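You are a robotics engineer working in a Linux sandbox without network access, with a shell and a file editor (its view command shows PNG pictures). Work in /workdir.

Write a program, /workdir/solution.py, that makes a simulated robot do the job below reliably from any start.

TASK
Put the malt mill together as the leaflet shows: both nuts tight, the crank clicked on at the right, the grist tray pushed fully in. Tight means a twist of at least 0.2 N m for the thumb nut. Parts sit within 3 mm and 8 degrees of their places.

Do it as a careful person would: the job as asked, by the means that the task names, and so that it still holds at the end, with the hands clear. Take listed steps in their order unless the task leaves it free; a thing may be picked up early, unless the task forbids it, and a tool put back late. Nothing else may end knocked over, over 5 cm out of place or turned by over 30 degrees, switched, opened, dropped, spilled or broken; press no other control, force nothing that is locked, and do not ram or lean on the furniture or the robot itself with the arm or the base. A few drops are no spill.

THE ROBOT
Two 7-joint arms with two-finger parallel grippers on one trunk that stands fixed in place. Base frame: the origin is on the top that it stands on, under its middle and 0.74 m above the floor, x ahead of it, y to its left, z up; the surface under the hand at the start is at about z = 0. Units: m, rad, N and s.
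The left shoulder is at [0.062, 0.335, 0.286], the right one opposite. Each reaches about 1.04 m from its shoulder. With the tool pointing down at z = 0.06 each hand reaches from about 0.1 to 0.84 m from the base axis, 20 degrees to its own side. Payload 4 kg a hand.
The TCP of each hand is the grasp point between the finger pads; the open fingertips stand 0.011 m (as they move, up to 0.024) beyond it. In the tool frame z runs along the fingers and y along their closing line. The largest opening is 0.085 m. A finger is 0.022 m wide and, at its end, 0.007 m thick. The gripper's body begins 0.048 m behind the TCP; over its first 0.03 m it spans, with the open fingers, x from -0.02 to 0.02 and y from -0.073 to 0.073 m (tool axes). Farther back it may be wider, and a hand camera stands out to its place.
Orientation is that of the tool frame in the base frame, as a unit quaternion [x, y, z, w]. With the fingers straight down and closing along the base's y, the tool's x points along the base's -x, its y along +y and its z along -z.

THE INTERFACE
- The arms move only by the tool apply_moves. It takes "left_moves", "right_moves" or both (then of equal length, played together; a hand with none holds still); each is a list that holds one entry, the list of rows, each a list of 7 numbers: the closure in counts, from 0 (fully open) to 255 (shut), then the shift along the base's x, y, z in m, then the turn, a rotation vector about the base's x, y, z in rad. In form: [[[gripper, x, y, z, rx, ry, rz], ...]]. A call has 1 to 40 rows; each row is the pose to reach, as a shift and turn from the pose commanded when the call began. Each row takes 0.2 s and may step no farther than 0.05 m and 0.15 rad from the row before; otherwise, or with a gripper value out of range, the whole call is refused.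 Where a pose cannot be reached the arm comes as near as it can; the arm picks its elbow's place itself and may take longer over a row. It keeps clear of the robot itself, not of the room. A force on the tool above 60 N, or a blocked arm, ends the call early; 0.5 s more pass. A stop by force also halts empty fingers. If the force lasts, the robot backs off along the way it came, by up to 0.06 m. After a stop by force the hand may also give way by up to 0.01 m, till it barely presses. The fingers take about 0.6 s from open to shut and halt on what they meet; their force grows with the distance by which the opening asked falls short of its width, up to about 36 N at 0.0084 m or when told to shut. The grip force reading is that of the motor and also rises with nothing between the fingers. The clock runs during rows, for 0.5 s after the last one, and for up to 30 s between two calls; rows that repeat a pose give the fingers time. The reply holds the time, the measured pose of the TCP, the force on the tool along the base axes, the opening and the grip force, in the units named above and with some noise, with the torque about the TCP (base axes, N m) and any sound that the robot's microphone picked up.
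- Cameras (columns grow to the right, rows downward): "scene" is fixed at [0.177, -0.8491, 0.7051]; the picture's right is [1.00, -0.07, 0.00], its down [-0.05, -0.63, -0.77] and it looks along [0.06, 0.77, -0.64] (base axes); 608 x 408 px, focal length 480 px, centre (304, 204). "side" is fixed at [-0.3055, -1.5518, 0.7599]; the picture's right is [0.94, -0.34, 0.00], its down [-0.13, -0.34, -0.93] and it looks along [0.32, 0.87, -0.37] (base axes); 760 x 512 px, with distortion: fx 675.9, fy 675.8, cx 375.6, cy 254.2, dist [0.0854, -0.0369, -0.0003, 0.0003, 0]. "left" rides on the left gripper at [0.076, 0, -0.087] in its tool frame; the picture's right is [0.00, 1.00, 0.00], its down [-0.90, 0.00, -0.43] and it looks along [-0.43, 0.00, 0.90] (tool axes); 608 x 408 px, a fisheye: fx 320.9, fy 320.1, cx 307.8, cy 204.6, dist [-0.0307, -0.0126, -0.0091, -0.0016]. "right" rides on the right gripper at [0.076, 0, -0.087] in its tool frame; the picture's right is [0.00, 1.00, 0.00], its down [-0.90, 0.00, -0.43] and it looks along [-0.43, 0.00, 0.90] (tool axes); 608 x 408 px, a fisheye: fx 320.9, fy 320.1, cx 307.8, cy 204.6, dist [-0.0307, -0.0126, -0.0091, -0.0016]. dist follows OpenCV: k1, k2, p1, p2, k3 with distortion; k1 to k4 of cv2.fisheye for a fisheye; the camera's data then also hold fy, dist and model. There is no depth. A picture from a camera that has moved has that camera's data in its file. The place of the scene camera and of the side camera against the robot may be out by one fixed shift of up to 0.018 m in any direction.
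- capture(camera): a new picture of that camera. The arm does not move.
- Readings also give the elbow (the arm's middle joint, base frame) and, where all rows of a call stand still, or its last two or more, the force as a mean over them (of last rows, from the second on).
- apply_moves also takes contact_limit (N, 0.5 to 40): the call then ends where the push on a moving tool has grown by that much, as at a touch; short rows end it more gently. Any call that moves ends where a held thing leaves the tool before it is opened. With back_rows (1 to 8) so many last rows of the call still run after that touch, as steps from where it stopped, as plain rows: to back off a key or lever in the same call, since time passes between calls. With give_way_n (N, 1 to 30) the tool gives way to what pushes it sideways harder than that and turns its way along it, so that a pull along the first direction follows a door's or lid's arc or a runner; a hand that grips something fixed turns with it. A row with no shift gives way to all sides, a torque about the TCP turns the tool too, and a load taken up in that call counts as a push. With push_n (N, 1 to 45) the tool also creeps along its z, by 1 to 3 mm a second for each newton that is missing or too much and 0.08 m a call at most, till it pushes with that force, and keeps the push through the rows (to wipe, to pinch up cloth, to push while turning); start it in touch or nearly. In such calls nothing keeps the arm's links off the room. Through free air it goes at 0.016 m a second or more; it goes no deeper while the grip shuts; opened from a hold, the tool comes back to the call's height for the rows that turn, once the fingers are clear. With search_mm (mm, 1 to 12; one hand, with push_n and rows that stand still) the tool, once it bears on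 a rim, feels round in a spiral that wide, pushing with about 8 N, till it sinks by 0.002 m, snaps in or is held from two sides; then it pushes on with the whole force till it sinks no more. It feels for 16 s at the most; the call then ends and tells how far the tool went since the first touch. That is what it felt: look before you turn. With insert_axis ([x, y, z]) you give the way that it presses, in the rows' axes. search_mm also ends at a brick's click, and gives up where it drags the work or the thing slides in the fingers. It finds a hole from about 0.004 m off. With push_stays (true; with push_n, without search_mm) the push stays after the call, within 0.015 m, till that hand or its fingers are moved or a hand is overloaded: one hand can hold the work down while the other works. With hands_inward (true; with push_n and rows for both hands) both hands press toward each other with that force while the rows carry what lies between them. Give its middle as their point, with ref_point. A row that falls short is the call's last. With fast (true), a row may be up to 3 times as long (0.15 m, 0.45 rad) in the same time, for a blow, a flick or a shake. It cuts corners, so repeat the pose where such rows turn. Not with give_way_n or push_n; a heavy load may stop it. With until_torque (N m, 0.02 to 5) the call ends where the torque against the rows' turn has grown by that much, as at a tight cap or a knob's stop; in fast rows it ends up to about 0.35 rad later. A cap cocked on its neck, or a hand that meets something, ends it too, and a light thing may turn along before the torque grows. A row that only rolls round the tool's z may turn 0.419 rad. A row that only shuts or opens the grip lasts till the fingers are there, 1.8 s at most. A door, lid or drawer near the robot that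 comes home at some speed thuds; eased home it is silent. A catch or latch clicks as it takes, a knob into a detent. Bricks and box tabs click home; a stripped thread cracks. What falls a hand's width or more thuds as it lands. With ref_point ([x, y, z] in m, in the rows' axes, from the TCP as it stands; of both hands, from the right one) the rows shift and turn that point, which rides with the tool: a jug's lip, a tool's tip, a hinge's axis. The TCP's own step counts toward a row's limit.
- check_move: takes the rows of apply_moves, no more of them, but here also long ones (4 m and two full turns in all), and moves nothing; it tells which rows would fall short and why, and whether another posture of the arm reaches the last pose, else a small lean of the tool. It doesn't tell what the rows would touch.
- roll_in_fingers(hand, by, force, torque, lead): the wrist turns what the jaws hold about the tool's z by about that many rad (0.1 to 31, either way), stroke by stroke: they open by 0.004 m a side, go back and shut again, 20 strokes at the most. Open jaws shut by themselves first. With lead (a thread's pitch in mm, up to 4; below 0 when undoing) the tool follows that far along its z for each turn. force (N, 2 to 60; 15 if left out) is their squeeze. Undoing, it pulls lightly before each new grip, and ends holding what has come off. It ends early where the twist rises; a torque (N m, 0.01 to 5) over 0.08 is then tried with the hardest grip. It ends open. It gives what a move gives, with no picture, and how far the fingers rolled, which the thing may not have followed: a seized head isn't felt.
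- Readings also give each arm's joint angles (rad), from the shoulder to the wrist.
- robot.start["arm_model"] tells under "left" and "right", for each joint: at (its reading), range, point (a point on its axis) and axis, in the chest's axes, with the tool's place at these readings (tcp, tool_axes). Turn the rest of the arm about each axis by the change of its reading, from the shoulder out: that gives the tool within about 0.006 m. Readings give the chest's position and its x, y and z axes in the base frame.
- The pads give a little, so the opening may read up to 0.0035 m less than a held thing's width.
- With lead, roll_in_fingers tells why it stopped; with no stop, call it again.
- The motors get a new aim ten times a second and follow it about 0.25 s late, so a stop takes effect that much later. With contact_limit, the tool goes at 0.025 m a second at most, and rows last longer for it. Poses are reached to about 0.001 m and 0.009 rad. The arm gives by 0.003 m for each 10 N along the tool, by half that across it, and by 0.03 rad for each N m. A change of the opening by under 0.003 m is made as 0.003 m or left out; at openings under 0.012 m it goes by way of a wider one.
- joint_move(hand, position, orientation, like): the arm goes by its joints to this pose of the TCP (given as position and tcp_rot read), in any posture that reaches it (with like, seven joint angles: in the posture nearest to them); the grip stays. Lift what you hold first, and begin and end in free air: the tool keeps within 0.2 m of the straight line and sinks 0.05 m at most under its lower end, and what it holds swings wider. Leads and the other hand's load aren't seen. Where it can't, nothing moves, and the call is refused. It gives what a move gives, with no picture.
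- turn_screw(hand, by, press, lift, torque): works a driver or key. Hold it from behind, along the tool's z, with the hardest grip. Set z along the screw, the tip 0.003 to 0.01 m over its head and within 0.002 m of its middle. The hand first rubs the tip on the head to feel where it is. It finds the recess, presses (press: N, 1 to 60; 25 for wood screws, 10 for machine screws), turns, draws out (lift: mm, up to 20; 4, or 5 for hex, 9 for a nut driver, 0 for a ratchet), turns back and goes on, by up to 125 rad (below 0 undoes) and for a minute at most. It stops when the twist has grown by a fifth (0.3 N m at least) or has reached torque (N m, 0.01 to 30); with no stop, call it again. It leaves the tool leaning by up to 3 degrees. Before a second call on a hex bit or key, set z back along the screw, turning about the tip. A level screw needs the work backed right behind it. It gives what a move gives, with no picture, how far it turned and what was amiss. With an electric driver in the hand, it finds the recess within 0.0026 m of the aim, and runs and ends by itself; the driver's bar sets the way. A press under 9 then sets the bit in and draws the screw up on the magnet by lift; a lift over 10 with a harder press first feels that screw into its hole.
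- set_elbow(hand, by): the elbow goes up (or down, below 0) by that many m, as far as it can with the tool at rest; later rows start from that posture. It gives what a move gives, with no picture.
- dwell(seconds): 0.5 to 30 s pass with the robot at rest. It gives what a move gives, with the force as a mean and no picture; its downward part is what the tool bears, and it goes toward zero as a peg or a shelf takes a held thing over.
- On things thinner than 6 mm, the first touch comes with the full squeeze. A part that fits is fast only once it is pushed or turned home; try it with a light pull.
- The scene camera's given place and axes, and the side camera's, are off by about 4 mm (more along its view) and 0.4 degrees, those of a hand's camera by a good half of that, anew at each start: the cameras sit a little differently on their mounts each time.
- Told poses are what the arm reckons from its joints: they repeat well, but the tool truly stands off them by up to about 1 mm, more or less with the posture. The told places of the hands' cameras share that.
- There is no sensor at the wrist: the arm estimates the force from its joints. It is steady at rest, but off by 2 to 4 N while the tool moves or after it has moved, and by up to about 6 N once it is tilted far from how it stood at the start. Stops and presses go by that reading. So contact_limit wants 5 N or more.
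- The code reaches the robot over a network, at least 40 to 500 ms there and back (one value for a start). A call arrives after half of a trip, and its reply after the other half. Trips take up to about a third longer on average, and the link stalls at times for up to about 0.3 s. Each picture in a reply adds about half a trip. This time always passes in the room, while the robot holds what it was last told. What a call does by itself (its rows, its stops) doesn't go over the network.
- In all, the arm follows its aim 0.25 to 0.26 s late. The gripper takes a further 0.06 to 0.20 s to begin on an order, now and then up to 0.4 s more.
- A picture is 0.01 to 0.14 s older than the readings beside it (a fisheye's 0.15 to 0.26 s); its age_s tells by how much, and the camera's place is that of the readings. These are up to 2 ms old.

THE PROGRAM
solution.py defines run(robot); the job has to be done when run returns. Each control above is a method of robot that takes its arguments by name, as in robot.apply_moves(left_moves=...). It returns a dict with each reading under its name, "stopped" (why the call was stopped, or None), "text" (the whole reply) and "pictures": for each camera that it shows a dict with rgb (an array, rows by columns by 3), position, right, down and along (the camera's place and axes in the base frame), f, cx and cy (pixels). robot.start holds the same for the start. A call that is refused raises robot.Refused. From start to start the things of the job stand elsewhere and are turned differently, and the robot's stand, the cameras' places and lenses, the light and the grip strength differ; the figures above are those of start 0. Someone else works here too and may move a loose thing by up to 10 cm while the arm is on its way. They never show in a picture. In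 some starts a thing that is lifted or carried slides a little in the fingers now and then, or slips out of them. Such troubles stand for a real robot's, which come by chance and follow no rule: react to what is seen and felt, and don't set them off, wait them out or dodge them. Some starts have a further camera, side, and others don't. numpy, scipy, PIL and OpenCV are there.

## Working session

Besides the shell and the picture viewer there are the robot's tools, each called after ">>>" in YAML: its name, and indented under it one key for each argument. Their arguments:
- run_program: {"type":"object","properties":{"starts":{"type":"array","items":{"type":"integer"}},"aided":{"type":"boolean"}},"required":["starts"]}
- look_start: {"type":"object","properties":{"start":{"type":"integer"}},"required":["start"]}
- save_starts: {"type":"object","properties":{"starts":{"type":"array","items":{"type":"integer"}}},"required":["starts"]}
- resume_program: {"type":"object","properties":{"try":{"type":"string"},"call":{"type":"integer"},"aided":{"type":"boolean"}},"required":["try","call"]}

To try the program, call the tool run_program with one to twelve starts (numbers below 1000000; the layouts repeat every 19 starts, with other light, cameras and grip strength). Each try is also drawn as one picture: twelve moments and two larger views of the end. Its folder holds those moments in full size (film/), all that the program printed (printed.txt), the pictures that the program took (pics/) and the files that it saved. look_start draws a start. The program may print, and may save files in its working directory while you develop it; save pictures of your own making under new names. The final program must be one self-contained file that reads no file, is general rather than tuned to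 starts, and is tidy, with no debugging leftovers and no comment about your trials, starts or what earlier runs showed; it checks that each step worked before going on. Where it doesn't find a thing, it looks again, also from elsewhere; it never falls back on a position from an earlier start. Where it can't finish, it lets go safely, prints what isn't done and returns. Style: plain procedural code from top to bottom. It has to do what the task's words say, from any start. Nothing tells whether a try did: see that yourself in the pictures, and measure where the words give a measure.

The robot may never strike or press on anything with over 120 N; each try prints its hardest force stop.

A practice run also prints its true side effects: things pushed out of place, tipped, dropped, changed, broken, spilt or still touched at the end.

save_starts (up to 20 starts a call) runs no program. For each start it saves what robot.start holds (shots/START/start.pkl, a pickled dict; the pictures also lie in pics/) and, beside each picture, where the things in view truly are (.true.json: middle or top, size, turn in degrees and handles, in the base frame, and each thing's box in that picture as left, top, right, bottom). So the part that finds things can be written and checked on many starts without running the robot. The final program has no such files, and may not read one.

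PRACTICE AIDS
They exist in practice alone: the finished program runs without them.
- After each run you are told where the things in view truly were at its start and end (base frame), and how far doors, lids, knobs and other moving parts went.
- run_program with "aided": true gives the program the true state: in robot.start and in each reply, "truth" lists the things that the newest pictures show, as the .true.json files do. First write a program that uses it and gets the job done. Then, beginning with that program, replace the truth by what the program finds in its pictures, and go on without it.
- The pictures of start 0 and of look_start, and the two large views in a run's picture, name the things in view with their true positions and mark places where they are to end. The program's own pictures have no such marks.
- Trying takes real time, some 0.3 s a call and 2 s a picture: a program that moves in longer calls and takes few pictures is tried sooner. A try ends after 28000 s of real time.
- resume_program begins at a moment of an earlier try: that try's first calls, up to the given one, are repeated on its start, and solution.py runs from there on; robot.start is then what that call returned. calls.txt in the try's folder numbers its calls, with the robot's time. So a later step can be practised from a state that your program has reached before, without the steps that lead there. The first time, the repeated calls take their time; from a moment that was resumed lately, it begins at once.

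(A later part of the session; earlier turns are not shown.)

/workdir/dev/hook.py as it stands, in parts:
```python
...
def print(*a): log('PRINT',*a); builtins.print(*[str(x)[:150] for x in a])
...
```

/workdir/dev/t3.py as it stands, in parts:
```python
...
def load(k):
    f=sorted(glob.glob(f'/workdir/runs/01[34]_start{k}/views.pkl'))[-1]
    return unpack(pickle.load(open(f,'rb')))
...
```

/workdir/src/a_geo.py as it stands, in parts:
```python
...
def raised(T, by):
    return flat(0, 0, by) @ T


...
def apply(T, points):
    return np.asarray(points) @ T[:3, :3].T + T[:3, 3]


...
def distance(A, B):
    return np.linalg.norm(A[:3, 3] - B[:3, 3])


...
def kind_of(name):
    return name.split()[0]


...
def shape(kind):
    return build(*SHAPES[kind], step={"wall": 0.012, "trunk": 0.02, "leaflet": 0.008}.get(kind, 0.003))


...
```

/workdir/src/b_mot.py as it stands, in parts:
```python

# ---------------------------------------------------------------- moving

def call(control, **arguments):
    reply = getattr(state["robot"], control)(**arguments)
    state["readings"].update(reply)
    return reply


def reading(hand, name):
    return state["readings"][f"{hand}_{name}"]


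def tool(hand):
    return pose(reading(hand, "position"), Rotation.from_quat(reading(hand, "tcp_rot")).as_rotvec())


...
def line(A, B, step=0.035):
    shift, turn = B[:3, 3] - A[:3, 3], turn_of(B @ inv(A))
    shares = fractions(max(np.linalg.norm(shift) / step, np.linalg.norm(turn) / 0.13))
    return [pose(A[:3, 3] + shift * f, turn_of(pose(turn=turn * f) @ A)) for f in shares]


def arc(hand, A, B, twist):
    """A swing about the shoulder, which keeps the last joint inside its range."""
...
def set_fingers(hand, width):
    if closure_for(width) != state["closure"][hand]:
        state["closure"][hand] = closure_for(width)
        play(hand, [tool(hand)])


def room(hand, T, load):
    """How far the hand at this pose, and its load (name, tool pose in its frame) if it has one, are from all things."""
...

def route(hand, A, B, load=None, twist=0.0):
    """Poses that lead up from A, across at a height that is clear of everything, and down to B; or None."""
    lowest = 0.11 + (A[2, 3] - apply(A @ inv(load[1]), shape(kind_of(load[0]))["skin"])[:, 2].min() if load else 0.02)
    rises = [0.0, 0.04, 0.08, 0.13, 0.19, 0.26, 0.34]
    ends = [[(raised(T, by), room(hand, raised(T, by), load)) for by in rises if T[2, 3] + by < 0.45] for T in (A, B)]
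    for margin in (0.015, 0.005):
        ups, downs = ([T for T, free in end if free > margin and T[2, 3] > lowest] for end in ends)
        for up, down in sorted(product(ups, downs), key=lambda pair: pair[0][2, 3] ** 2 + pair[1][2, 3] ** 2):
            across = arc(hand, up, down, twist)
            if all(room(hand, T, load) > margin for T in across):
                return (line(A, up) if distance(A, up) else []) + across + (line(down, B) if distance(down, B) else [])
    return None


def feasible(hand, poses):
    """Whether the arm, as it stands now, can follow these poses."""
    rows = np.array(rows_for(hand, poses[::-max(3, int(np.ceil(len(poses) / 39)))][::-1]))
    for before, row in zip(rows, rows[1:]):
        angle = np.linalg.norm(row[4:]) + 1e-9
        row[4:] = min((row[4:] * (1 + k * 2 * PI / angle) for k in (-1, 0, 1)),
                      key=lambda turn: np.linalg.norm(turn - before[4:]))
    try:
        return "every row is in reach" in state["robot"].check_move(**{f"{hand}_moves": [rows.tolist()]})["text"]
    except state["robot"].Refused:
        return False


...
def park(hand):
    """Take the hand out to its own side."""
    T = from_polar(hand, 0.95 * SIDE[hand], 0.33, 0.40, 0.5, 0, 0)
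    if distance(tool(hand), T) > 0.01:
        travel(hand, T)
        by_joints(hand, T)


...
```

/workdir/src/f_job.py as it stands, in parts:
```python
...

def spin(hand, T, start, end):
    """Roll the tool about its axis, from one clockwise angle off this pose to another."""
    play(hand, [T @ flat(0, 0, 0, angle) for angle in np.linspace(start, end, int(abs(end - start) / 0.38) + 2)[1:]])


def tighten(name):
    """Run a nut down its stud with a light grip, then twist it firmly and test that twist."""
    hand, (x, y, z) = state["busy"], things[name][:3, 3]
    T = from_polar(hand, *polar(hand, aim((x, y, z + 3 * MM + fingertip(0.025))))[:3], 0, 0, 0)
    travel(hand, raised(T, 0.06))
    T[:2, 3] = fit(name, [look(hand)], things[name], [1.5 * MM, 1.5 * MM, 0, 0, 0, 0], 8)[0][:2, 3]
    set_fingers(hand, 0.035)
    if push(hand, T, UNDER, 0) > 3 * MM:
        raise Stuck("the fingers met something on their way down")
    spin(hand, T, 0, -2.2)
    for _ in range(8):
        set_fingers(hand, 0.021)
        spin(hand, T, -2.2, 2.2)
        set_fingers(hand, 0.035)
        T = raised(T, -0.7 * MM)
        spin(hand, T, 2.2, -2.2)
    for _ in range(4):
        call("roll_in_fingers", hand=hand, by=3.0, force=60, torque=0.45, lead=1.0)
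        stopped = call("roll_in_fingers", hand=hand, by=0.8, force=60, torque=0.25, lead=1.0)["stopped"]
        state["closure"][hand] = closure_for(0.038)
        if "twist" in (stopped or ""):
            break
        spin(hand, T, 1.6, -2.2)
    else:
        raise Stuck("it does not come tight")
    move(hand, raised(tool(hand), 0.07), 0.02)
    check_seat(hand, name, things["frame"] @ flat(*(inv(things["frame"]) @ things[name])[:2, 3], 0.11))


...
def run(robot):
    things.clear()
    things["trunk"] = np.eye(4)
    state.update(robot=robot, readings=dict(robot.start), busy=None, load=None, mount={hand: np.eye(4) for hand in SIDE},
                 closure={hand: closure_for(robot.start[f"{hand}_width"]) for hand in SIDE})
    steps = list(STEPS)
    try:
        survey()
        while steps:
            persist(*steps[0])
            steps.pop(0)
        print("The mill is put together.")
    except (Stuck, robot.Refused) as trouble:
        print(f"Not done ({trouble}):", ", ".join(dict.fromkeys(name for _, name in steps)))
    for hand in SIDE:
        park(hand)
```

```bash
cd /workdir/runs; for s in 38 40 51; do echo == $s; cut -c1-210 019_start$s/log.txt; done
```

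```text
== 38
  calibrate t53.5 right
     0.56 (396.6,-31.0,0.0) (-1.8,1.0,2.8)
  calibrate t78.2 left
     0.57 (398.0,-29.4,0.0) (-1.7,0.8,-1.1)
  find hopper ('(471.0,310.6,0.0)', '(0.0,0.0,137.4)')
  find tray ('(310.5,-417.0,0.0)', '(0.0,0.0,-4.7)')
  find guard ('(160.4,210.3,0.0)', '(0.0,0.0,103.2)')
  find roller ('(445.6,-280.7,22.5)', '(0.0,0.0,-0.2)')
  find crank ('(392.0,-134.9,11.0)', '(0.0,0.0,17.6)')
  find cap 1 ('(197.8,-32.1,0.0)', '(0.0,0.0,101.1)')
  find cap 2 ('(251.9,17.3,0.0)', '(0.0,0.0,109.7)')
  find nut 1 ('(381.3,106.2,0.0)', '(0.0,0.0,-0.2)')
  find nut 2 ('(271.3,90.1,0.0)', '(0.0,0.0,0.4)')
  find rack ('(265.3,-160.6,0.0)', '(0.0,0.0,-0.1)')
  find plate ('(265.5,-160.7,4.0)', '(0.0,0.0,0.7)')
persist t78.2 lower_in roller
  pick t95.9 roller right cost 0.0 w34
    fit roller v[12] b0.36 d(-0.0,0.0,0.0) r(0.0,0.0,0.6) at(445.6,-280.7,22.5)
    apply t106.1 r p(445.1,-280.4,36.8) F[1.2, -0.8, 0.7] w54.0 q[ 0.1  0.6 -0.   2.   0.   0.5 -1.7] {} 
    width 0.034 grip 33.5
  bring t109.3 right
    fit roller v[13] b0.48 d(-0.0,0.0,-0.4) r(-0.1,-0.2,0.4) at(397.6,-29.9,131.5)
    fit frame v[13] b0.55 d(-1.2,-1.3,0.0) r(0.0,0.0,0.1) at(396.8,-30.7,0.1)
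    apply t120.0 r p(397.0,-30.4,105.7) F[0.6, 0.8, -4.6] w34.0 q[ 0.7  0.6 -0.1  1.8  0.1  0.8 -2.3] {} touch
  release t120.0 right
  check_seat t123.1 right roller
    fit roller v[14] b0.45 d(-1.3,-1.0,-0.7) r(0.4,0.2,0.1) at(396.7,-30.5,90.8)
    fit frame v[14] b0.55 d(-1.4,-1.7,-0.0) r(0.0,0.0,0.1) at(396.6,-31.2,-0.0)
  TRUTH [([0.397, -0.041, 0.092], -180.0, 90)]
persist t124.3 lower_in plate
  pick t131.4 plate left cost 0.0 w40
    fit plate v[15] b0.76 d(0.3,1.2,0.0) r(0.0,0.0,-0.5) at(265.9,-159.6,4.0)
    apply t144.8 l p(266.3,-159.1,69.0) F[-0.4, 1.0, 0.6] w58.4 q[ 0.8  0.9 -0.7  1.5  0.7  1.   1.5] {} 
    width 0.0399 grip 33.8
  bring t148.1 left
    fit plate v[16] b0.71 d(-0.4,0.3,1.0) r(-0.1,0.6,0.0) at(420.0,-28.8,111.5)
    fit frame v[16] b0.61 d(-0.2,-0.3,0.0) r(0.0,0.0,-0.0) at(397.8,-29.8,0.0)
    apply t158.0 l p(418.2,-30.3,133.1) F[-0.6, 0.1, -0.1] w39.9 q[ 0.3  0.8 -0.8  1.5  0.6  1.1  1.9] {} touch
  release t158.0 left
  check_seat t161.2 left plate
    fit plate v[17] b0.86 d(0.6,-0.6,-0.9) r(0.1,-1.0,0.0) at(419.6,-30.0,67.1)
    fit frame v[17] b0.62 d(-0.3,-0.1,0.0) r(0.0,0.0,0.0) at(397.7,-29.5,0.0)
  TRUTH [([0.418, -0.031, 0.096], -90.0, 1)]
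persist t162.4 lower_in cap 1
  pick t162.4 cap 1 left cost 0.0 w62
    fit cap 1 v[18] b0.66 d(0.9,1.7,0.0) r(0.0,0.0,0.6) at(198.7,-30.4,0.0)
    apply t176.2 l p(198.8,-30.7,21.1) F[0.9, 0.5, 1.3] w76.0 q[ 1.2  0.7 -0.   2.1  0.   0.4 -1.4] {} 
    width 0.0619 grip 33.6
  bring t179.4 left
    fit cap 1 v[19] b0.70 d(-1.7,-0.9,0.4) r(0.6,-1.5,0.3) at(399.0,12.1,139.5)
    fit frame v[19] b0.57 d(0.0,-0.1,-0.2) r(0.0,0.0,-0.0) at(398.0,-29.6,-0.2)
    apply t191.6 l p(397.6,9.3,119.6) F[0.7, 0.7, -0.1] w61.9 q[ 0.5  0.6 -0.4  1.7  0.2  0.8  0.6] {} touch
  release t191.6 left
  check_seat t194.5 left cap 1
    fit cap 1 v[20] b0.61 d(0.6,-0.4,-0.3) r(0.5,-0.2,0.5) at(398.5,10.1,97.7)
    fit frame v[20] b0.59 d(0.1,-0.2,-0.3) r(0.0,0.0,-0.0) at(398.1,-29.6,-0.3)
  TRUTH [([0.397, 0.01, 0.104], 91.0, 0), ([0.251, 0.018, 0.006], 22.0, 0)]
persist t195.5 lower_in cap 2
  pick t195.5 cap 2 left cost 0.0 w62
    fit cap 2 v[21] b0.66 d(0.4,1.1,0.0) r(0.0,0.0,2.2) at(252.4,18.5,0.0)
    apply t206.8 l p(251.6,18.8,20.8) F[-1.1, 0.4, -0.6] w76.4 q[ 1.   0.6  0.   2.1 -0.1  0.4 -1.3] {} 
    width 0.0619 grip 33.8
  bring t209.8 left
    fit cap 2 v[22] b0.67 d(-1.7,-0.3,0.9) r(0.1,-1.3,0.3) at(398.3,-67.4,138.5)
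    fit frame v[22] b0.55 d(-0.0,-0.3,-0.5) r(0.0,0.0,-0.0) at(398.0,-29.7,-0.5)
    apply t222.2 l p(397.7,-70.6,119.6) F[-0.9, 1.2, -0.4] w61.9 q[ 0.7  0.7 -0.3  1.5  0.3  0.9  0.5] {} touch
  release t222.2 left
  check_seat t225.2 left cap 2
    fit cap 2 v[23] b0.60 d(0.7,-0.3,-0.5) r(-0.1,-0.1,0.6) at(398.7,-69.8,97.5)
    fit frame v[23] b0.58 d(0.2,-0.3,-0.3) r(0.0,0.0,-0.1) at(398.2,-29.7,-0.2)
  TRUTH [([0.397, 0.01, 0.104], 91.0, 0), ([0.397, -0.071, 0.104], -89.0, 0)]
persist t226.1 lower_in nut 1
  pick t226.1 nut 1 left cost 0.0 w25
    fit nut 1 v[24] b0.66 d(-0.2,0.1,0.0) r(0.0,0.0,0.0) at(381.1,106.3,0.0)
    apply t236.6 l p(381.0,106.0,27.3) F[0.6, -1.1, 0.1] w42.8 q[ 0.3  0.7 -0.5  2.   0.6  0.5  1.4] {} 
    width 0.0256 grip 33.7
  bring t239.4 left
    fit nut 1 v[25] b0.55 d(-1.0,0.3,0.3) r(-0.2,-2.0,0.0) at(377.7,11.1,139.4)
    fit frame v[25] b0.56 d(-0.3,0.0,-0.2) r(0.0,0.0,-0.0) at(397.7,-29.4,-0.2)
    apply t248.7 l p(376.9,10.9,143.3) F[0.0, 0.2, -0.3] w25.6 q[ 0.3  0.6 -0.7  1.7  0.4  1.   1.5] {} touch
  release t248.7 left
  check_seat t251.8 left nut 1
    fit nut 1 v[26] b0.62 d(-0.3,-0.0,0.6) r(0.7,-0.7,-0.0) at(376.7,10.5,116.6)
    fit frame v[26] b0.56 d(-0.3,-0.0,-0.2) r(0.0,0.0,-0.1) at(397.7,-29.4,-0.2)
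  TRUTH [([0.271, 0.09, 0.007], 48.0, 0), ([0.376, 0.01, 0.123], 143.0, 0)]
persist t253.0 tighten nut 1
    fit nut 1 v[27] b0.50 d(0.1,0.1,0.0) r(0.0,0.0,0.0) at(377.1,10.6,116.0)
    apply t262.5 l p(376.9,10.6,142.7) F[0.2, 0.2, -0.6] w35.3 q[ 0.6  0.5 -0.2  1.7  0.2  0.9 -0.1] {} 
EXC Refused('row 1 steps farther than a row can; nothing moved') ^^^^^^^^^^^^^^^^^^^^^^^^^^^^^^^^^^^^^^^^^^^^^^^^^^^^^^^^^^^^^^^^^^^^^^^^^^^^^^^^^
  File "/workdir/src/b_mot.py", line 90, in play
    stopped = call("apply_moves", **{f"{hand}_moves": [rows[:count]]}, **options)["stopped"]
              ~~~~^^^^^^^^^^^^^^^^^^^^^^^^^^^^^^^^^^^^^^^^^^^^^^^^^^^^^^^^^^^^^^^
  File "<string>", line 11, in call
  File "/workdir/src/b_mot.py", line 6, in call
    reply = getattr(state["robot"], control)(**arguments)
           ~~~~~~~~~~~~^^
Refused: row 1 steps farther than a row can; nothing moved

PRINT Not done (row 1 steps farther than a row can; nothing moved): nut 1, nut 2, hopper, guard, crank, tray
END t 284.3 real 273 None
== 40
  calibrate t55.9 right
     0.52 (396.7,21.0,0.0) (-3.1,1.4,4.0)
  calibrate t81.0 left
     0.5 (397.0,18.7,0.0) (1.5,-0.1,0.7)
  find hopper ('(559.3,266.5,0.0)', '(0.0,0.0,162.8)')
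  find tray ('(284.9,-324.6,0.0)', '(0.0,0.0,24.9)')
  find guard ('(401.9,286.3,0.0)', '(0.0,0.0,85.3)')
  find roller ('(445.7,-229.0,22.5)', '(0.0,0.0,2.6)')
  find crank ('(338.6,-126.4,11.0)', '(0.0,0.0,-15.0)')
  find cap 1 ('(246.6,-12.0,0.0)', '(0.0,0.0,124.5)')
  find cap 2 ('(202.6,317.3,0.0)', '(0.0,0.0,-0.5)')
  find nut 1 ('(310.2,153.1,0.0)', '(0.0,0.0,-0.0)')
  find nut 2 ('(456.3,136.2,0.0)', '(0.0,0.0,0.3)')
  find rack ('(264.7,-108.9,0.0)', '(0.0,0.0,0.1)')
  find plate ('(264.9,-108.5,4.0)', '(-0.0,-0.0,-179.1)')
persist t81.0 lower_in roller
  pick t98.7 roller right cost 0.0 w34
    fit roller v[12] b0.39 d(-0.1,-0.1,0.0) r(0.0,0.0,-2.5) at(445.6,-229.1,22.5)
    apply t109.1 r p(445.5,-229.1,36.2) F[0.4, 1.0, 0.1] w54.0 q[ 0.2  0.6 -0.   2.   0.   0.5 -1.9] {} 
    width 0.0336 grip 34.8
  bring t112.2 right
    fit roller v[13] b0.42 d(-0.1,-0.4,-0.4) r(0.3,-0.2,0.1) at(397.2,18.3,131.9)
    fit frame v[13] b0.51 d(-0.2,2.4,0.1) r(0.0,0.0,0.0) at(396.8,21.1,0.1)
    apply t121.7 r p(396.8,21.9,106.4) F[0.3, 0.1, -4.4] w33.6 q[ 0.8  0.6 -0.1  1.6  0.1  0.9 -2.4] {} touch
  release t121.7 right
  check_seat t124.7 right roller
    fit roller v[14] b0.44 d(0.4,3.0,-0.0) r(0.2,0.2,-0.1) at(397.4,21.7,91.5)
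    fit frame v[14] b0.52 d(0.0,2.0,-0.1) r(0.0,0.0,-0.0) at(397.1,20.7,-0.1)
  TRUTH [([0.397, 0.01, 0.092], 180.0, 90)]
persist t125.8 lower_in plate
  pick t125.8 plate right cost 0.0 w40
    fit plate v[15] b0.60 d(0.3,-0.4,0.0) r(0.0,0.0,-0.9) at(265.2,-108.9,4.0)
    apply t135.6 r p(264.8,-108.8,68.8) F[0.5, 0.6, -0.4] w58.0 q[ 0.5  0.5 -0.4  2.3  0.4  0.4 -1.2] {} 
    width 0.04 grip 34.7
  bring t138.3 right
    fit plate v[16] b0.55 d(-1.2,0.5,0.7) r(-0.1,0.4,-0.2) at(418.6,19.6,112.7)
    fit frame v[16] b0.54 d(-0.1,2.1,0.4) r(0.0,0.0,-0.0) at(396.9,20.9,0.4)
    apply t151.3 r p(416.8,20.8,132.9) F[0.4, -1.6, 1.5] w40.0 q[ 0.2  0.9 -1.1  1.6  0.9  1.2  1.7] {} touch
  release t151.3 right
  check_seat t154.6 right plate
    fit plate v[17] b0.73 d(-0.2,2.3,-0.9) r(-0.4,-0.0,-0.1) at(417.8,21.0,67.1)
    fit frame v[17] b0.55 d(-0.7,2.1,0.2) r(0.0,0.0,0.0) at(396.4,20.8,0.2)
  TRUTH [([0.418, 0.02, 0.096], 90.0, 0)]
persist t155.7 lower_in cap 1
  pick t155.7 cap 1 right cost 0.0 w62
    fit cap 1 v[18] b0.67 d(-0.2,0.7,0.0) r(0.0,0.0,0.1) at(246.4,-11.3,0.0)
    apply t167.5 r p(247.1,-11.4,20.8) F[0.1, 0.3, 0.4] w76.0 q[ 0.8  0.7 -0.3  2.1  0.5  0.4 -0.9] {} 
    width 0.062 grip 35.4
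  bring t170.7 right
    apply t172.9 r p(251.3,-8.4,181.0) F[-0.3, 0.4, -0.9] w0.0 q[ 0.6  0.4 -0.6  1.9  0.2  0.9 -0.8] {'heard': 'thud'} stopped in row 8 (right hand): the held thing left the tool; the commanded pose is now the 
PRINT cap 1: it slipped out of the fingers
  free_hand t172.9
  find_again t175.6 cap 1
  find cap 1 ('(268.5,-121.2,0.0)', '(0.0,0.0,89.2)')
PRINT cap 1: no hand can take it
  free_hand t183.6
  find_again t187.0 cap 1
  find cap 1 ('(242.5,-12.6,0.0)', '(0.0,0.0,122.4)')
  pick t192.3 cap 1 right cost 0.0 w62
    fit cap 1 v[25] b0.66 d(0.1,0.5,0.0) r(0.0,0.0,-0.2) at(242.6,-12.1,0.0)
    apply t202.4 r p(242.6,-12.0,20.9) F[-0.2, -0.2, 0.1] w76.0 q[ 0.9  0.7 -0.3  2.1  0.4  0.4 -0.9] {} 
    width 0.062 grip 34.7
  bring t205.6 right
    fit cap 1 v[26] b0.68 d(-2.4,-0.2,1.2) r(0.1,-0.6,0.2) at(397.4,60.7,138.2)
    fit frame v[26] b0.53 d(-0.3,2.2,0.0) r(0.0,0.0,-0.0) at(396.7,20.9,0.0)
    apply t218.1 r p(396.5,59.0,119.6) F[-0.5, 1.2, 0.9] w62.0 q[ 0.9  0.7  0.1  1.5 -0.1  0.9 -2.4] {} touch
  release t218.1 right
  check_seat t221.0 right cap 1
    fit cap 1 v[27] b0.68 d(0.0,1.7,-0.6) r(-0.6,0.1,-0.0) at(397.1,60.4,97.4)
    fit frame v[27] b0.53 d(-0.2,2.2,-0.3) r(0.0,0.0,0.0) at(396.8,20.9,-0.3)
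  TRUTH [([0.201, 0.318, 0.006], -90.0, 0), ([0.397, 0.06, 0.104], -90.0, 0)]
persist t222.0 lower_in cap 2
  pick t222.0 cap 2 right cost 0.6 w62
    fit cap 2 v[28] b0.75 d(-2.3,2.2,0.0) r(0.0,0.0,-0.1) at(200.3,319.5,0.0)
    apply t235.6 r p(200.3,311.5,21.1) F[-1.1, 1.2, 1.3] w76.4 q[ 1.2  0.9 -0.2  1.7  0.7 -0.1 -0.4] {} 
    width 0.062 grip 34.5
  bring t238.8 right
PRINT cap 2: the right hand has no clear way
  free_hand t238.8
  set_down t238.8 right
  bring t238.8 right
EXC Stuck('the right hand has no clear way') 
PRINT Not done (the right hand has no clear way): cap 2, nut 1, nut 2, hopper, guard, crank, tray
END t 238.8 real 241 None
== 51
  calibrate t55.0 right
     0.53 (398.0,-30.8,0.0) (2.1,-1.1,-2.1)
  calibrate t81.1 left
     0.56 (396.8,-30.6,-0.0) (1.1,-0.2,-2.5)
  find hopper ('(435.0,319.6,0.0)', '(0.0,0.0,20.3)')
  find tray ('(321.5,-416.9,0.0)', '(0.0,0.0,-85.7)')
  find guard ('(166.8,216.9,0.0)', '(0.0,0.0,74.9)')
  find roller ('(444.7,-279.7,22.5)', '(0.0,0.0,-0.4)')
  find crank ('(191.5,-261.2,11.0)', '(0.0,0.0,30.7)')
  find cap 1 ('(143.7,-14.4,0.0)', '(0.0,0.0,119.8)')
  find cap 2 ('(293.6,76.0,0.0)', '(0.0,0.0,64.6)')
  find nut 1 ('(431.0,97.9,0.0)', '(0.0,0.0,0.1)')
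  find nut 2 ('(326.4,165.9,0.0)', '(0.0,0.0,-0.0)')
  find rack ('(265.1,-159.8,0.0)', '(0.0,0.0,0.5)')
  find plate ('(264.9,-160.0,4.0)', '(0.0,0.0,0.2)')
persist t81.1 lower_in roller
  pick t99.9 roller right cost 0.0 w34
    fit roller v[12] b0.40 d(1.8,-1.4,0.0) r(0.0,0.0,0.4) at(446.5,-281.1,22.5)
    apply t110.0 r p(446.5,-280.9,36.4) F[1.5, -0.2, 2.1] w54.1 q[ 0.   0.6 -0.1  2.   0.2  0.5 -1.9] {} 
    width 0.0337 grip 33.5
  bring t113.2 right
    fit roller v[13] b0.49 d(-0.9,-0.1,-0.0) r(0.1,0.0,0.2) at(397.0,-29.5,131.0)
    fit frame v[13] b0.48 d(0.7,-0.1,-0.2) r(0.0,0.0,-0.1) at(397.5,-30.7,-0.2)
    apply t123.8 r p(397.3,-31.8,105.5) F[0.0, -0.3, -1.6] w33.7 q[ 0.6  0.6 -0.2  1.8  0.2  0.8 -2.4] {} touch
  release t123.8 right
  check_seat t126.7 right roller
    fit roller v[14] b0.52 d(1.3,-0.0,-1.8) r(0.6,-0.3,-0.2) at(398.1,-30.7,89.7)
    fit frame v[14] b0.53 d(1.1,-0.2,-0.7) r(0.0,0.0,-0.0) at(397.9,-30.9,-0.7)
  TRUTH [([0.397, -0.041, 0.092], 180.0, 90)]
persist t127.9 lower_in plate
  pick t134.4 plate left cost 0.0 w40
    fit plate v[15] b0.71 d(-0.0,0.0,0.0) r(0.0,0.0,-0.5) at(264.9,-160.0,4.0)
    apply t149.2 l p(264.3,-160.2,68.4) F[-0.7, -2.3, 1.2] w58.4 q[ 0.8  0.9 -0.7  1.5  0.7  1.   1.5] {} 
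    width 0.0399 grip 34.0
  bring t152.0 left
    fit plate v[16] b0.69 d(-0.0,0.8,1.0) r(-0.3,0.5,-0.6) at(417.8,-29.3,111.6)
    fit frame v[16] b0.56 d(0.3,0.3,0.4) r(0.0,0.0,0.2) at(397.1,-30.3,0.4)
    apply t161.8 l p(416.8,-30.8,132.5) F[-1.3, -0.1, 1.5] w39.9 q[ 0.3  0.8 -0.8  1.5  0.6  1.1  1.8] {} touch
  release t161.8 left
  check_seat t165.3 left plate
    fit plate v[17] b0.78 d(0.9,-0.0,-0.8) r(-0.0,-0.3,0.2) at(418.7,-30.7,67.2)
    fit frame v[17] b0.61 d(0.1,0.1,0.1) r(0.0,0.0,0.1) at(396.9,-30.5,0.1)
  TRUTH [([0.418, -0.03, 0.096], -90.0, 0)]
persist t166.5 lower_in cap 1
  pick t166.5 cap 1 left cost 0.0 w62
    fit cap 1 v[18] b0.70 d(-1.4,-0.9,0.0) r(0.0,0.0,-0.0) at(142.2,-15.2,0.0)
    apply t180.9 l p(142.3,-15.4,21.0) F[-1.3, -0.7, 1.2] w76.6 q[ 1.3  0.6 -0.   2.2  0.   0.3 -1.9] {} 
    width 0.062 grip 34.1
  bring t184.3 left
    fit cap 1 v[19] b0.70 d(-0.6,-0.3,0.8) r(0.3,-0.7,-0.1) at(396.9,10.5,138.6)
    fit frame v[19] b0.55 d(0.3,0.4,-0.3) r(0.0,0.0,0.1) at(397.1,-30.2,-0.3)
    apply t196.7 l p(396.9,9.3,119.4) F[-0.1, -0.1, 0.8] w62.0 q[ 0.5  0.6 -0.5  1.7  0.3  0.9  0.5] {} touch
  release t196.7 left
  check_seat t199.8 left cap 1
    fit cap 1 v[20] b0.63 d(0.7,-0.1,-0.0) r(0.2,0.1,0.5) at(397.6,9.3,98.0)
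    fit frame v[20] b0.55 d(0.2,0.7,-0.4) r(0.0,0.0,0.0) at(397.0,-29.9,-0.4)
  TRUTH [([0.293, 0.076, 0.006], 155.0, 0), ([0.397, 0.009, 0.104], 90.0, 0)]
persist t200.8 lower_in cap 2
  pick t208.0 cap 2 right cost 0.0 w62
    fit cap 2 v[21] b0.76 d(-0.7,-0.3,0.0) r(0.0,0.0,0.3) at(293.0,75.7,0.0)
    apply t222.6 r p(293.2,76.2,20.0) F[0.5, -0.7, 1.8] w75.9 q[ 0.7  0.9 -0.6  1.8  0.7  0.7  1.1] {} 
    width 0.062 grip 33.6
  bring t225.6 right
    fit cap 2 v[22] b0.70 d(-1.2,1.1,1.5) r(-0.6,-0.6,-0.4) at(397.6,-72.2,138.0)
    fit frame v[22] b0.56 d(1.2,-0.5,-0.6) r(0.0,0.0,-0.1) at(398.0,-31.1,-0.6)
    apply t236.7 r p(396.6,-70.4,118.8) F[1.0, -2.6, 2.0] w62.0 q[ 0.3  0.6 -0.5  1.8  0.3  0.8  0.6] {} touch
  release t236.7 right
  check_seat t239.7 right cap 2
    fit cap 2 v[23] b0.63 d(1.0,0.2,-0.7) r(0.9,0.3,-0.5) at(397.7,-70.4,97.3)
    fit frame v[23] b0.58 d(1.0,-0.4,-0.3) r(0.0,0.0,-0.0) at(397.8,-31.0,-0.3)
  TRUTH [([0.397, -0.07, 0.104], 90.0, 0), ([0.397, 0.009, 0.104], 90.0, 0)]
persist t240.6 lower_in nut 1
  pick t240.6 nut 1 right cost 0.0 w25
    fit nut 1 v[24] b0.63 d(-0.7,-0.5,0.0) r(0.0,0.0,0.0) at(430.3,97.4,0.0)
    apply t251.9 r p(430.0,97.2,26.6) F[0.2, -1.6, 1.4] w42.2 q[ 0.5  1.  -0.7  1.4  0.7  1.   1.8] {} 
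    width 0.0261 grip 33.4
  bring t255.2 right
    fit nut 1 v[25] b0.57 d(-0.5,-0.1,-0.6) r(-0.1,-2.3,0.0) at(376.5,8.9,140.5)
    fit frame v[25] b0.53 d(0.5,-0.4,-0.1) r(0.0,0.0,0.2) at(397.3,-31.0,-0.1)
    apply t264.4 r p(377.2,9.5,143.0) F[0.4, -1.4, 2.0] w26.1 q[ 0.3  0.7 -0.9  1.6  0.6  1.1  1.8] {} touch
  release t264.4 right
  check_seat t267.6 right nut 1
    fit nut 1 v[26] b0.58 d(0.6,-0.4,1.0) r(-0.1,-0.8,0.0) at(376.5,9.1,117.0)
    fit frame v[26] b0.54 d(0.7,-0.7,-0.3) r(0.0,0.0,0.1) at(397.5,-31.4,-0.3)
  TRUTH [([0.325, 0.166, 0.007], -10.0, 0), ([0.376, 0.01, 0.123], 105.0, 0)]
persist t268.8 tighten nut 1
    fit nut 1 v[27] b0.58 d(0.9,-0.2,0.0) r(0.0,0.0,0.0) at(376.9,9.3,116.0)
    apply t279.0 r p(376.6,9.1,143.1) F[0.2, -1.0, 1.3] w35.3 q[ 0.6  0.6 -0.3  1.7  0.2  0.9 -0.2] {} 
EXC Refused('row 1 steps farther than a row can; nothing moved') ^^^^^^^^^^^^^^^^^^^^^^^^^^^^^^^^^^^^^^^^^^^^^^^^^^^^^^^^^^^^^^^^^^^^^^^^^^^^^^^^^
  File "/workdir/src/b_mot.py", line 90, in play
    stopped = call("apply_moves", **{f"{hand}_moves": [rows[:count]]}, **options)["stopped"]
              ~~~~^^^^^^^^^^^^^^^^^^^^^^^^^^^^^^^^^^^^^^^^^^^^^^^^^^^^^^^^^^^^^^^
  File "<string>", line 11, in call
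  File "/workdir/src/b_mot.py", line 6, in call
    reply = getattr(state["robot"], control)(**arguments)
           ~~~~~~~~~~~~^^
Refused: row 1 steps farther than a row can; nothing moved

PRINT Not done (row 1 steps farther than a row can; nothing moved): nut 1, nut 2, hopper, guard, crank, tray
END t 298.8 real 295 None
```

```bash
cd /workdir/runs; for s in 47 49; do echo == $s; sed -n '/lower_in nut 1/,/tighten/p' 019_start$s/log.txt | cut -c1-200; done; echo == 50; sed -n '/lower_in cap 1/,/lower_in nut/p' 019_start50/log.txt | cut -c1-200 | grep -v 'fit frame'; for s in 41 45; do echo == $s; grep -E 'persist|pick t|PRINT' 019_start$s/log.txt | cut -c1-100; done
```

```text
== 47
persist t225.2 lower_in nut 1
  pick t233.2 nut 1 right cost 0.0 w25
    fit nut 1 v[24] b0.57 d(0.6,0.0,0.0) r(0.0,0.0,0.0) at(271.9,140.2,0.0)
    apply t248.8 r p(272.2,141.0,25.8) F[-0.6, -2.2, 1.2] w42.7 q[ 0.8  0.9 -0.7  1.6  0.7  0.9  1.4] {} 
PRINT nut 1: the fingers did not close on it as they should
  free_hand t250.2
  find_again t253.0 nut 1
  find nut 1 ('(275.0,52.3,0.0)', '(0.0,0.0,0.1)')
  pick t270.9 nut 1 left cost 0.0 w25
    fit nut 1 v[28] b0.63 d(-0.0,0.0,0.0) r(0.0,0.0,0.0) at(275.0,52.3,0.0)
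    apply t282.6 l p(275.5,52.1,26.1) F[-1.2, 0.5, -1.0] w42.5 q[ 0.3  0.8 -0.8  2.2  1.1  0.7  1.2] {} 
    width 0.0257 grip 43.6
  bring t285.7 left
    fit nut 1 v[29] b0.59 d(-0.2,-0.0,-0.5) r(-0.2,-2.3,-0.0) at(375.2,9.9,140.6)
    fit frame v[29] b0.61 d(0.3,-0.1,0.4) r(0.0,0.0,0.0) at(396.6,-30.3,0.4)
    apply t295.1 l p(377.1,9.9,142.4) F[0.0, 0.3, -0.3] w25.7 q[ 0.1  0.8 -1.1  1.7  0.7  1.1  1.7] {} touch
  release t295.1 left
  check_seat t298.1 left nut 1
    fit nut 1 v[30] b0.61 d(0.1,-0.0,0.8) r(-0.2,-1.3,0.0) at(375.5,9.8,116.8)
    fit frame v[30] b0.62 d(0.1,0.1,0.1) r(0.0,0.0,0.0) at(396.4,-30.2,0.1)
  TRUTH [([0.376, 0.01, 0.123], 67.0, 0), ([0.364, 0.093, 0.007], 84.0, 0)]
persist t299.3 tighten nut 1
== 49
persist t267.3 lower_in nut 1
  pick t267.3 nut 1 right cost 0.0 w25
    fit nut 1 v[26] b0.59 d(0.5,0.2,0.0) r(0.0,0.0,0.0) at(145.3,134.9,0.0)
    apply t278.0 r p(144.8,135.1,26.8) F[2.7, 0.3, 2.5] w42.8 q[ 0.9  0.9 -0.7  1.7  0.8  0.8  1.1] {} 
PRINT nut 1: the fingers did not close on it as they should
  free_hand t279.1
  find_again t282.1 nut 1
  find nut 1 ('(128.9,215.8,0.0)', '(0.0,0.0,0.4)')
  pick t307.6 nut 1 right cost 0.2 w25
    fit nut 1 v[30] b0.63 d(0.9,-0.4,0.0) r(0.0,0.0,0.0) at(129.8,215.4,0.0)
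    apply t322.9 r p(131.7,213.0,27.1) F[0.6, 2.6, 3.3] w42.8 q[ 1.2  0.8 -0.3  1.7  0.1  0.5 -2.5] {} 
    width 0.0253 grip 38.4
  bring t326.1 right
    fit nut 1 v[31] b0.59 d(-0.1,-0.5,-0.4) r(0.7,-0.8,-0.1) at(375.6,10.4,139.7)
    fit frame v[31] b0.52 d(1.1,0.0,0.0) r(0.0,0.0,0.2) at(397.8,-30.1,0.0)
    apply t335.3 r p(378.1,7.2,143.5) F[-0.1, -1.9, 3.0] w24.8 q[ 0.4  0.6 -0.4  1.7  0.   0.8 -1.8] {} touch
  release t335.3 right
  check_seat t338.5 right nut 1
    fit nut 1 v[32] b0.64 d(0.9,-0.3,0.5) r(0.9,0.9,-0.1) at(376.7,9.5,116.5)
    fit frame v[32] b0.55 d(1.1,-0.0,-0.2) r(0.0,0.0,0.1) at(397.8,-30.2,-0.2)
  TRUTH [([0.376, 0.01, 0.123], -30.0, 0), ([0.144, -0.012, 0.007], 174.0, 0)]
persist t340.1 tighten nut 1
== 50
persist t173.4 lower_in cap 1
  pick t173.4 cap 1 left cost 1.0 w18
    fit cap 1 v[18] b0.69 d(-0.3,0.5,0.0) r(0.0,0.0,0.2) at(240.3,37.7,0.0)
    apply t184.1 l p(240.8,37.3,26.9) F[0.2, -0.4, 0.9] w36.4 q[ 0.4  0.9 -1.   2.2  1.2  0.8  1.1] {} 
    width 0.018 grip 32.4
  set_down t186.9 left
  bring t186.9 left
    apply t189.1 l p(242.5,33.3,186.6) F[0.0, -0.7, -1.1] w0.0 q[ 0.1  0.6 -1.3  2.   0.7  1.1  1.4] {'heard': 'thud'} stopped in row 8 (left hand): the held thing left the tool; the commanded pose is
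PRINT cap 1: it slipped out of the fingers
  free_hand t189.1
  find_again t192.0 cap 1
  find cap 1 ('(238.9,38.9,0.0)', '(0.0,0.0,176.0)')
  pick t201.2 cap 1 left cost 0.2 w62
    fit cap 1 v[22] b0.63 d(0.1,0.0,0.0) r(0.0,0.0,0.1) at(239.0,38.9,0.0)
    apply t210.9 l p(238.7,36.0,22.3) F[1.3, -0.5, 0.0] w76.0 q[ 0.6  0.8 -0.7  2.   0.9  0.9 -0.3] {} 
    width 0.0621 grip 31.8
  bring t214.2 left
    fit cap 1 v[23] b0.66 d(0.4,-0.2,1.9) r(0.1,-3.2,-0.0) at(344.9,60.3,137.9)
    apply t227.4 l p(346.8,61.5,122.1) F[-0.5, -2.7, 0.5] w62.1 q[ 0.5  0.4 -0.2  2.1 -0.   0.6 -2.2] {} touch
  release t227.4 left
  check_seat t230.5 left cap 1
    fit cap 1 v[24] b0.65 d(0.3,0.0,0.1) r(-0.8,0.1,0.5) at(346.2,60.1,98.1)
  TRUTH [([0.084, 0.175, 0.006], -137.0, 0), ([0.347, 0.06, 0.104], 90.0, 0)]
persist t231.5 lower_in cap 2
  pick t238.3 cap 2 right cost 0.0 w62
    fit cap 2 v[25] b0.63 d(1.2,1.7,0.0) r(0.0,0.0,0.0) at(84.6,175.3,0.0)
    apply t252.7 r p(83.7,175.6,20.4) F[0.2, 0.4, 0.3] w76.0 q[ 1.3  0.9 -0.4  1.6  0.5  0.7 -1.2] {} 
    width 0.0621 grip 32.1
  bring t256.0 right
    apply t260.1 r p(246.4,92.4,170.7) F[0.3, 0.7, -0.3] w1.2 q[ 1.   0.5 -0.2  1.7  0.1  1.  -1.7] {'heard': 'thud'} stopped in row 17 (right hand): the held thing left the tool; the commanded pose i
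PRINT cap 2: it slipped out of the fingers
  free_hand t260.1
  find_again t263.2 cap 2
  find cap 2 ('(221.6,116.3,0.0)', '(0.0,0.0,74.5)')
  pick t286.2 cap 2 right cost 0.0 w62
    fit cap 2 v[29] b0.74 d(0.5,0.3,0.0) r(0.0,0.0,-0.4) at(222.1,116.6,0.0)
    apply t301.7 r p(221.7,116.8,20.7) F[1.0, -0.4, -0.6] w76.0 q[ 0.8  0.9 -0.6  1.7  0.7  0.8  1. ] {} 
    width 0.0621 grip 31.4
  bring t304.9 right
    fit cap 2 v[30] b0.65 d(-0.2,0.6,1.1) r(-0.4,-0.4,-0.3) at(346.7,-20.2,138.7)
    apply t316.6 r p(347.1,-19.3,119.3) F[0.7, -0.5, 0.4] w62.1 q[ 0.5  0.6 -0.4  1.9  0.3  0.8  0.5] {} touch
  release t316.6 right
  check_seat t319.7 right cap 2
    fit cap 2 v[31] b0.60 d(1.8,0.6,-0.2) r(1.1,-0.0,-0.3) at(348.1,-19.3,97.8)
  TRUTH [([0.347, -0.02, 0.104], 90.0, 0), ([0.347, 0.06, 0.104], 90.0, 0)]
persist t320.7 lower_in nut 1
== 41
persist t100.5 lower_in roller
  pick t100.5 roller left cost 0.0 w34
persist t147.7 lower_in plate
  pick t147.7 plate left cost 0.0 w40
persist t189.1 lower_in cap 1
  pick t198.7 cap 1 right cost 0.2 w62
persist t258.0 lower_in cap 2
  pick t258.0 cap 2 right cost 1.0 w18
  pick t292.0 cap 2 right cost 0.0 w62
persist t328.9 lower_in nut 1
  pick t338.7 nut 1 left cost 0.0 w25
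persist t377.0 tighten nut 1
PRINT Not done (row 1 steps farther than a row can; nothing moved): nut 1, nut 2, hopper, guard, cra
== 45
persist t99.0 lower_in roller
  pick t118.7 roller right cost 0.0 w34
persist t154.6 lower_in plate
  pick t164.4 plate left cost 0.0 w40
persist t206.8 lower_in cap 1
  pick t206.8 cap 1 left cost 1.6 w18
  pick t249.3 cap 1 left cost 0.0 w62
persist t287.9 lower_in cap 2
  pick t297.9 cap 2 right cost 0.0 w62
persist t338.2 lower_in nut 1
  pick t338.2 nut 1 right cost 0.0 w25
persist t379.8 tighten nut 1
PRINT Not done (row 1 steps farther than a row can; nothing moved): nut 1, nut 2, hopper, guard, cra
```

```bash
cd /workdir; python3 - <<'E'
import re
p='src/f_job.py'; s=open(p).read()
old=s[s.index('def spin('):s.index('def tighten(')]
new='''def spin(hand, angle, sink=0.0):
    """Let the tool sink a little along its axis, then roll it clockwise about that axis."""
    axis = tool(hand)[:3, 2]
    call("apply_moves", **{f"{hand}_moves": [[[state["closure"][hand], *(axis * sink).tolist(), *(axis * a).tolist()]
                                              for a in np.linspace(0, angle, int(abs(angle) / 0.38) + 2)]]})


'''
s=s.replace(old,new)
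s=s.replace('''    spin(hand, T, 0, -2.2)
    for _ in range(8):
        set_fingers(hand, 0.021)
        spin(hand, T, -2.2, 2.2)
        set_fingers(hand, 0.035)
        T = raised(T, -0.7 * MM)
        spin(hand, T, 2.2, -2.2)
''','''    spin(hand, -2.2)
    for _ in range(8):
        set_fingers(hand, 0.021)
        spin(hand, 4.4)
        set_fingers(hand, 0.035)
        spin(hand, -4.4, 0.7 * MM)
''')
s=s.replace("        spin(hand, T, 1.6, -2.2)\n","        spin(hand, -2.2 - reading(hand, \"joint angles\")[6])\n")
s=s.replace('''    for hand in SIDE:
        park(hand)
''','''    for hand in SIDE:
        try:
            park(hand)
        except (Stuck, robot.Refused) as trouble:
            print(trouble)
''')
open(p,'w').write(s)
p='src/b_mot.py'; s=open(p).read()
old=s[s.index('def route('):s.index('def feasible(')]
new='''def route(hand, A, B, load=None, twist=0.0):
    """Poses that lead up from A, across at a height that is clear of everything, and down to B; or None."""
    ends = []
    for T in (A, B):
        bottom = apply(T @ inv(load[1]), shape(kind_of(load[0]))["skin"])[:, 2].min() if load else T[2, 3] - 0.02
        lifted = [raised(T, by) for by in {max(0.0, height - bottom) for height in HEIGHTS}]
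        ends.append([(T, room(hand, T, load)) for T in lifted if T[2, 3] < 0.45])
    for margin in (0.015, 0.006, 0.002):
        ups, downs = ([T for T, free in end if free > margin] for end in ends)
        for up, down in sorted(product(ups, downs), key=lambda pair: pair[0][2, 3] ** 2 + pair[1][2, 3] ** 2):
            across = arc(hand, up, down, twist)
            if all(room(hand, T, load) > margin for T in across):
                return (line(A, up) if distance(A, up) else []) + across + (line(down, B) if distance(down, B) else [])
    return None


'''
s=s.replace(old,new)
s=s.replace("# ---------------------------------------------------------------- moving\n","# ---------------------------------------------------------------- moving\n\nHEIGHTS = (0.1, 0.13, 0.16, 0.2, 0.25, 0.31, 0.38)\n\n")
open(p,'w').write(s)
E
grep -n "roll_in\|spin\|tighten" runs/016_start10/calls.txt | head; sed -n '/tighten/,+12p' runs/016_start10/log.txt | cut -c1-220 | head -20
```

```text
144:144 298.5 s roll_in_fingers
147:147 318.1 s roll_in_fingers
150:150 337.4 s roll_in_fingers
153:153 357.3 s roll_in_fingers
156:156 376.9 s roll_in_fingers
159:159 396.8 s roll_in_fingers
162:162 416.4 s roll_in_fingers
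165:165 435.9 s roll_in_fingers
168:168 462.4 s roll_in_fingers
196:196 516.8 s roll_in_fingers
persist t272.1 tighten nut 1
    fit nut 1 v[27] b0.59 d(-0.3,-0.5,0.0) r(0.0,0.0,0.0) at(325.3,-41.0,116.0)
    apply_moves t287.0 l p(325.1,-40.8,142.9) F[0.0, -0.2, -0.4] w40.5 q[ 1.   0.5  0.1  1.7 -0.1  0.9 -2.1] {} 
    roll_in_fingers t298.5 l p(327.1,-40.0,142.3) F[0.6, -0.2, -0.2] w38.8 q[ 0.3  0.8 -1.   1.7  0.7  1.1  1.6] {'fingers rolled': 4.398, 'strokes': 2} 
    roll_in_fingers t318.1 l p(327.1,-40.0,142.4) F[-1.0, 2.0, -0.1] w38.4 q[ 0.4  0.7 -0.9  1.7  0.6  1.   1.7] {'fingers rolled': 4.398, 'strokes': 2} 
    roll_in_fingers t337.4 l p(326.5,-40.0,140.9) F[0.7, -0.9, -0.6] w38.4 q[ 0.4  0.7 -0.9  1.7  0.6  1.   1.7] {'fingers rolled': 4.398, 'strokes': 2} 
    roll_in_fingers t357.3 l p(326.6,-40.1,140.3) F[0.6, 2.5, 1.0] w38.4 q[ 0.4  0.7 -0.9  1.7  0.6  1.   1.7] {'fingers rolled': 4.398, 'strokes': 2} 
    roll_in_fingers t376.9 l p(326.0,-40.1,139.9) F[0.0, 0.9, -0.2] w38.1 q[ 0.4  0.7 -0.9  1.7  0.6  1.   1.7] {'fingers rolled': 4.398, 'strokes': 2} 
    roll_in_fingers t396.8 l p(326.9,-40.0,138.3) F[0.0, -0.8, -0.8] w38.8 q[ 0.4  0.7 -0.9  1.7  0.6  1.   1.7] {'fingers rolled': 4.398, 'strokes': 2} 
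    roll_in_fingers t416.4 l p(326.9,-40.3,138.5) F[1.1, -1.4, -0.6] w38.1 q[ 0.4  0.7 -0.9  1.7  0.6  1.   1.7] {'fingers rolled': 4.398, 'strokes': 2} 
    roll_in_fingers t435.9 l p(326.4,-39.9,137.5) F[0.0, -0.9, -1.5] w38.4 q[ 0.4  0.7 -0.8  1.7  0.6  1.   1.7] {'fingers rolled': 4.398, 'strokes': 2} 
    roll_in_fingers t462.4 l p(325.6,-39.5,137.4) F[-0.2, 1.2, -0.6] w38.1 q[ 0.7  0.6 -0.3  1.7  0.2  0.9 -0.1] {'fingers rolled': 2.915, 'strokes': 3} the twist at the wrist rose to the torque asked for
  check_seat t464.5 left nut 1
persist t497.0 tighten nut 2
    fit nut 2 v[32] b0.57 d(-0.0,-0.6,0.0) r(0.0,0.0,0.0) at(325.2,-121.0,116.0)
    apply_moves t505.8 l p(325.5,-121.2,142.9) F[-1.2, -1.8, 0.8] w39.6 q[ 1.2  0.7  0.2  1.5 -0.2  1.  -2.1] {} 
    roll_in_fingers t516.8 l p(327.1,-120.3,142.5) F[-1.8, -0.7, 0.2] w38.4 q[ 0.6  0.8 -0.8  1.5  0.6  1.1  1.7] {'fingers rolled': 4.398, 'strokes': 2} 
    roll_in_fingers t536.4 l p(327.0,-119.7,141.7) F[-1.8, 0.9, 0.6] w38.8 q[ 0.6  0.8 -0.8  1.5  0.6  1.1  1.7] {'fingers rolled': 4.398, 'strokes': 2} 
    roll_in_fingers t556.2 l p(327.6,-120.2,141.0) F[-1.8, -0.4, -0.4] w38.1 q[ 0.6  0.8 -0.8  1.5  0.6  1.1  1.7] {'fingers rolled': 4.398, 'strokes': 2} 
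    roll_in_fingers t576.0 l p(326.9,-120.1,140.3) F[-1.1, -0.5, 0.7] w38.8 q[ 0.6  0.8 -0.8  1.5  0.6  1.1  1.7] {'fingers rolled': 4.398, 'strokes': 2} 
```

```bash
cd /workdir; sed -i 's/spin(hand, -2.2 - reading(hand, "joint angles")\[6\])/spin(hand, -2.2 - SIDE[hand] * reading(hand, "joint angles")[6])/' src/f_job.py; cat dev/show.py dev/load.py; ls dev
```

```text
# usage: show.py run ids...   draws the fits logged for these views
exec(open('/workdir/dev/load.py').read())
import sys
def views_of(run):
    V,S=pickle.load(open(f'/workdir/runs/{run}/views.pkl','rb'))
    for v in V: v['rgb']=cv2.imdecode(v['rgb'],1)
    return unpack(V)
def restore(v): things.clear(); things.update(v['things']); state['mount']=v['mount']
if __name__=='__main__':
    ims=[]
    for a in sys.argv[1:]:
        if '_' in a: V=views_of(a); continue
        v=V[int(a)]; restore(v); im=draw(v,[(n,U) for n,T,U,b in v['fits']],2,0.8)
        cv2.putText(im,a+' '+' '.join(f'{n} {b:.2f}' for n,T,U,b in v['fits']),(120,30),0,0.9,(0,255,255),2); ims.append(im[:,108:-108])
    while len(ims)%2 and len(ims)>1: ims.append(ims[0]*0)
    im=ims[0] if len(ims)==1 else np.vstack([np.hstack(ims[i:i+2]) for i in range(0,len(ims),2)])
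    cv2.imwrite('/workdir/pics/v.png',im)
import glob,pickle,time
for _f in sorted(glob.glob('/workdir/src/[a-z]_*.py')): exec(compile(open(_f).read(),_f,'exec'))
np.set_printoptions(precision=4, suppress=True, linewidth=200)
def brief(h,tag=''):
    r=state['readings']; print(tag,h[0],'t',r['t'],'p',r[h+'_position'],'tw',round(twist_now(h),1),round(polar(h,tool(h))[3],1),'F',r[h+'_force'],'T',r[h+'_ft_torque'],'w',r[h+'_width'],'q',np.round(r[h+'_joint angles'],1),(r['stopped'] or '')[:90],r.pop('heard',''))
def where(name):
    r=state['robot'].capture(camera='scene'); print('   truth',name,[(t['centre'],t['yaw'],t['tilt'],t['foot_top_z']) for t in r.get('truth',[]) if name in t['name']])
SHOTS=[]
def shot(h,name=None):
    r=state['robot'].capture(camera=h); p=r['pictures'][h]
    SHOTS.append((name,h,p,{k:v for k,v in {**state['readings'],**r}.items() if k not in('pictures','text')}))
def dump(name='shots.pkl'): pickle.dump(SHOTS,open(name,'wb'))
def begin(robot):
    state.update(robot=robot,readings=dict(robot.start),closure={h:float(np.clip(255*(1-robot.start[h+'_width']/0.0853),0,255)) for h in SIDE},busy='right',mount={h:np.eye(4) for h in SIDE})
def from_truth(L):
    out={}; D=np.radians
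    for t in L:
        x,y,z=t['centre']; a=D(t['yaw']); n=t['name'].split()[-1]
        if n=='roller': out[n]=flat(x,y+0.0115,0.0225); out['cradle']=flat(x,y+0.0115); out['frame']=flat(x-0.049,y+0.2605); out['wall']=out['frame']; out['trunk']=np.eye(4)
        if n=='plate': out[n]=flat(x,y,0.004); out['rack']=flat(x,y)
        if n in('cap','nut'):
            k=n+' 1' if n+' 1' not in out else n+' 2'; out[k]=flat(x,y,0,a+PI/2)
        if n in('hopper','guard'): out[n]=flat(x,y,0,a+PI/2)
        if n=='crank': out[n]=flat(x,y,0.011,a)@flat(-0.030,0.0315)
        if n=='tray': out[n]=flat(x,y,0,a+PI/2)@flat(0.0115,0)
        if n=='leaflet' and y>-0.25: out[n]=flat(x,y,0,a+PI/2)@flat(-0.0965,0)
    return out
def true_layout(k):
    import sys; sys.path.insert(0,'/workdir/dev'); from lay import layout
    return from_truth(layout(k%19).values())

def pack(views): return [{k:v for k,v in w.items() if k!='image'} for w in views]
def unpack(views):
    for v in views: v['image']=cv2.GaussianBlur(v['rgb'].astype(np.float32),(0,0),0.6)
    return views
def draw(view,items,scale=2,gamma=1.0):
    im=cv2.resize(view['rgb'][:,:,::-1],None,fx=scale,fy=scale,interpolation=cv2.INTER_CUBIC)
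    im=(255*(im/255.)**gamma).astype(np.uint8)
    for name,T in items:
        i=visible(view,name,T)
        for u,v in (project(view,apply(inv(camera(view))@T,shape(kind_of(name))['points'][i]))+0.5)*scale-0.5:
            cv2.circle(im,(int(u*16),int(v*16)),14,(0,255,0),-1,cv2.LINE_AA,4)
    return im[::-1,::-1].copy()
def start_no():
    import os; return int(os.getcwd().split('start')[-1])
__pycache__
base.py
cal10.pkl
cal19.pkl
cal20.pkl
cal21.pkl
cal22.pkl
cal23.pkl
cal24.pkl
cal25.pkl
cal26.pkl
cal27.pkl
crop.py
f1.py
f2.py
g1.py
hook.py
k2.py
kin.py
lay.py
load.py
mont.py
mot.py
par_all.pkl
par_frame.pkl
pfit.py
show.py
stage.pkl
t1.py
t10.py
t2.py
t3.py
t4.py
t5.py
t6.py
t7.py
t8.py
t9.py
tri.py
vis.py
```

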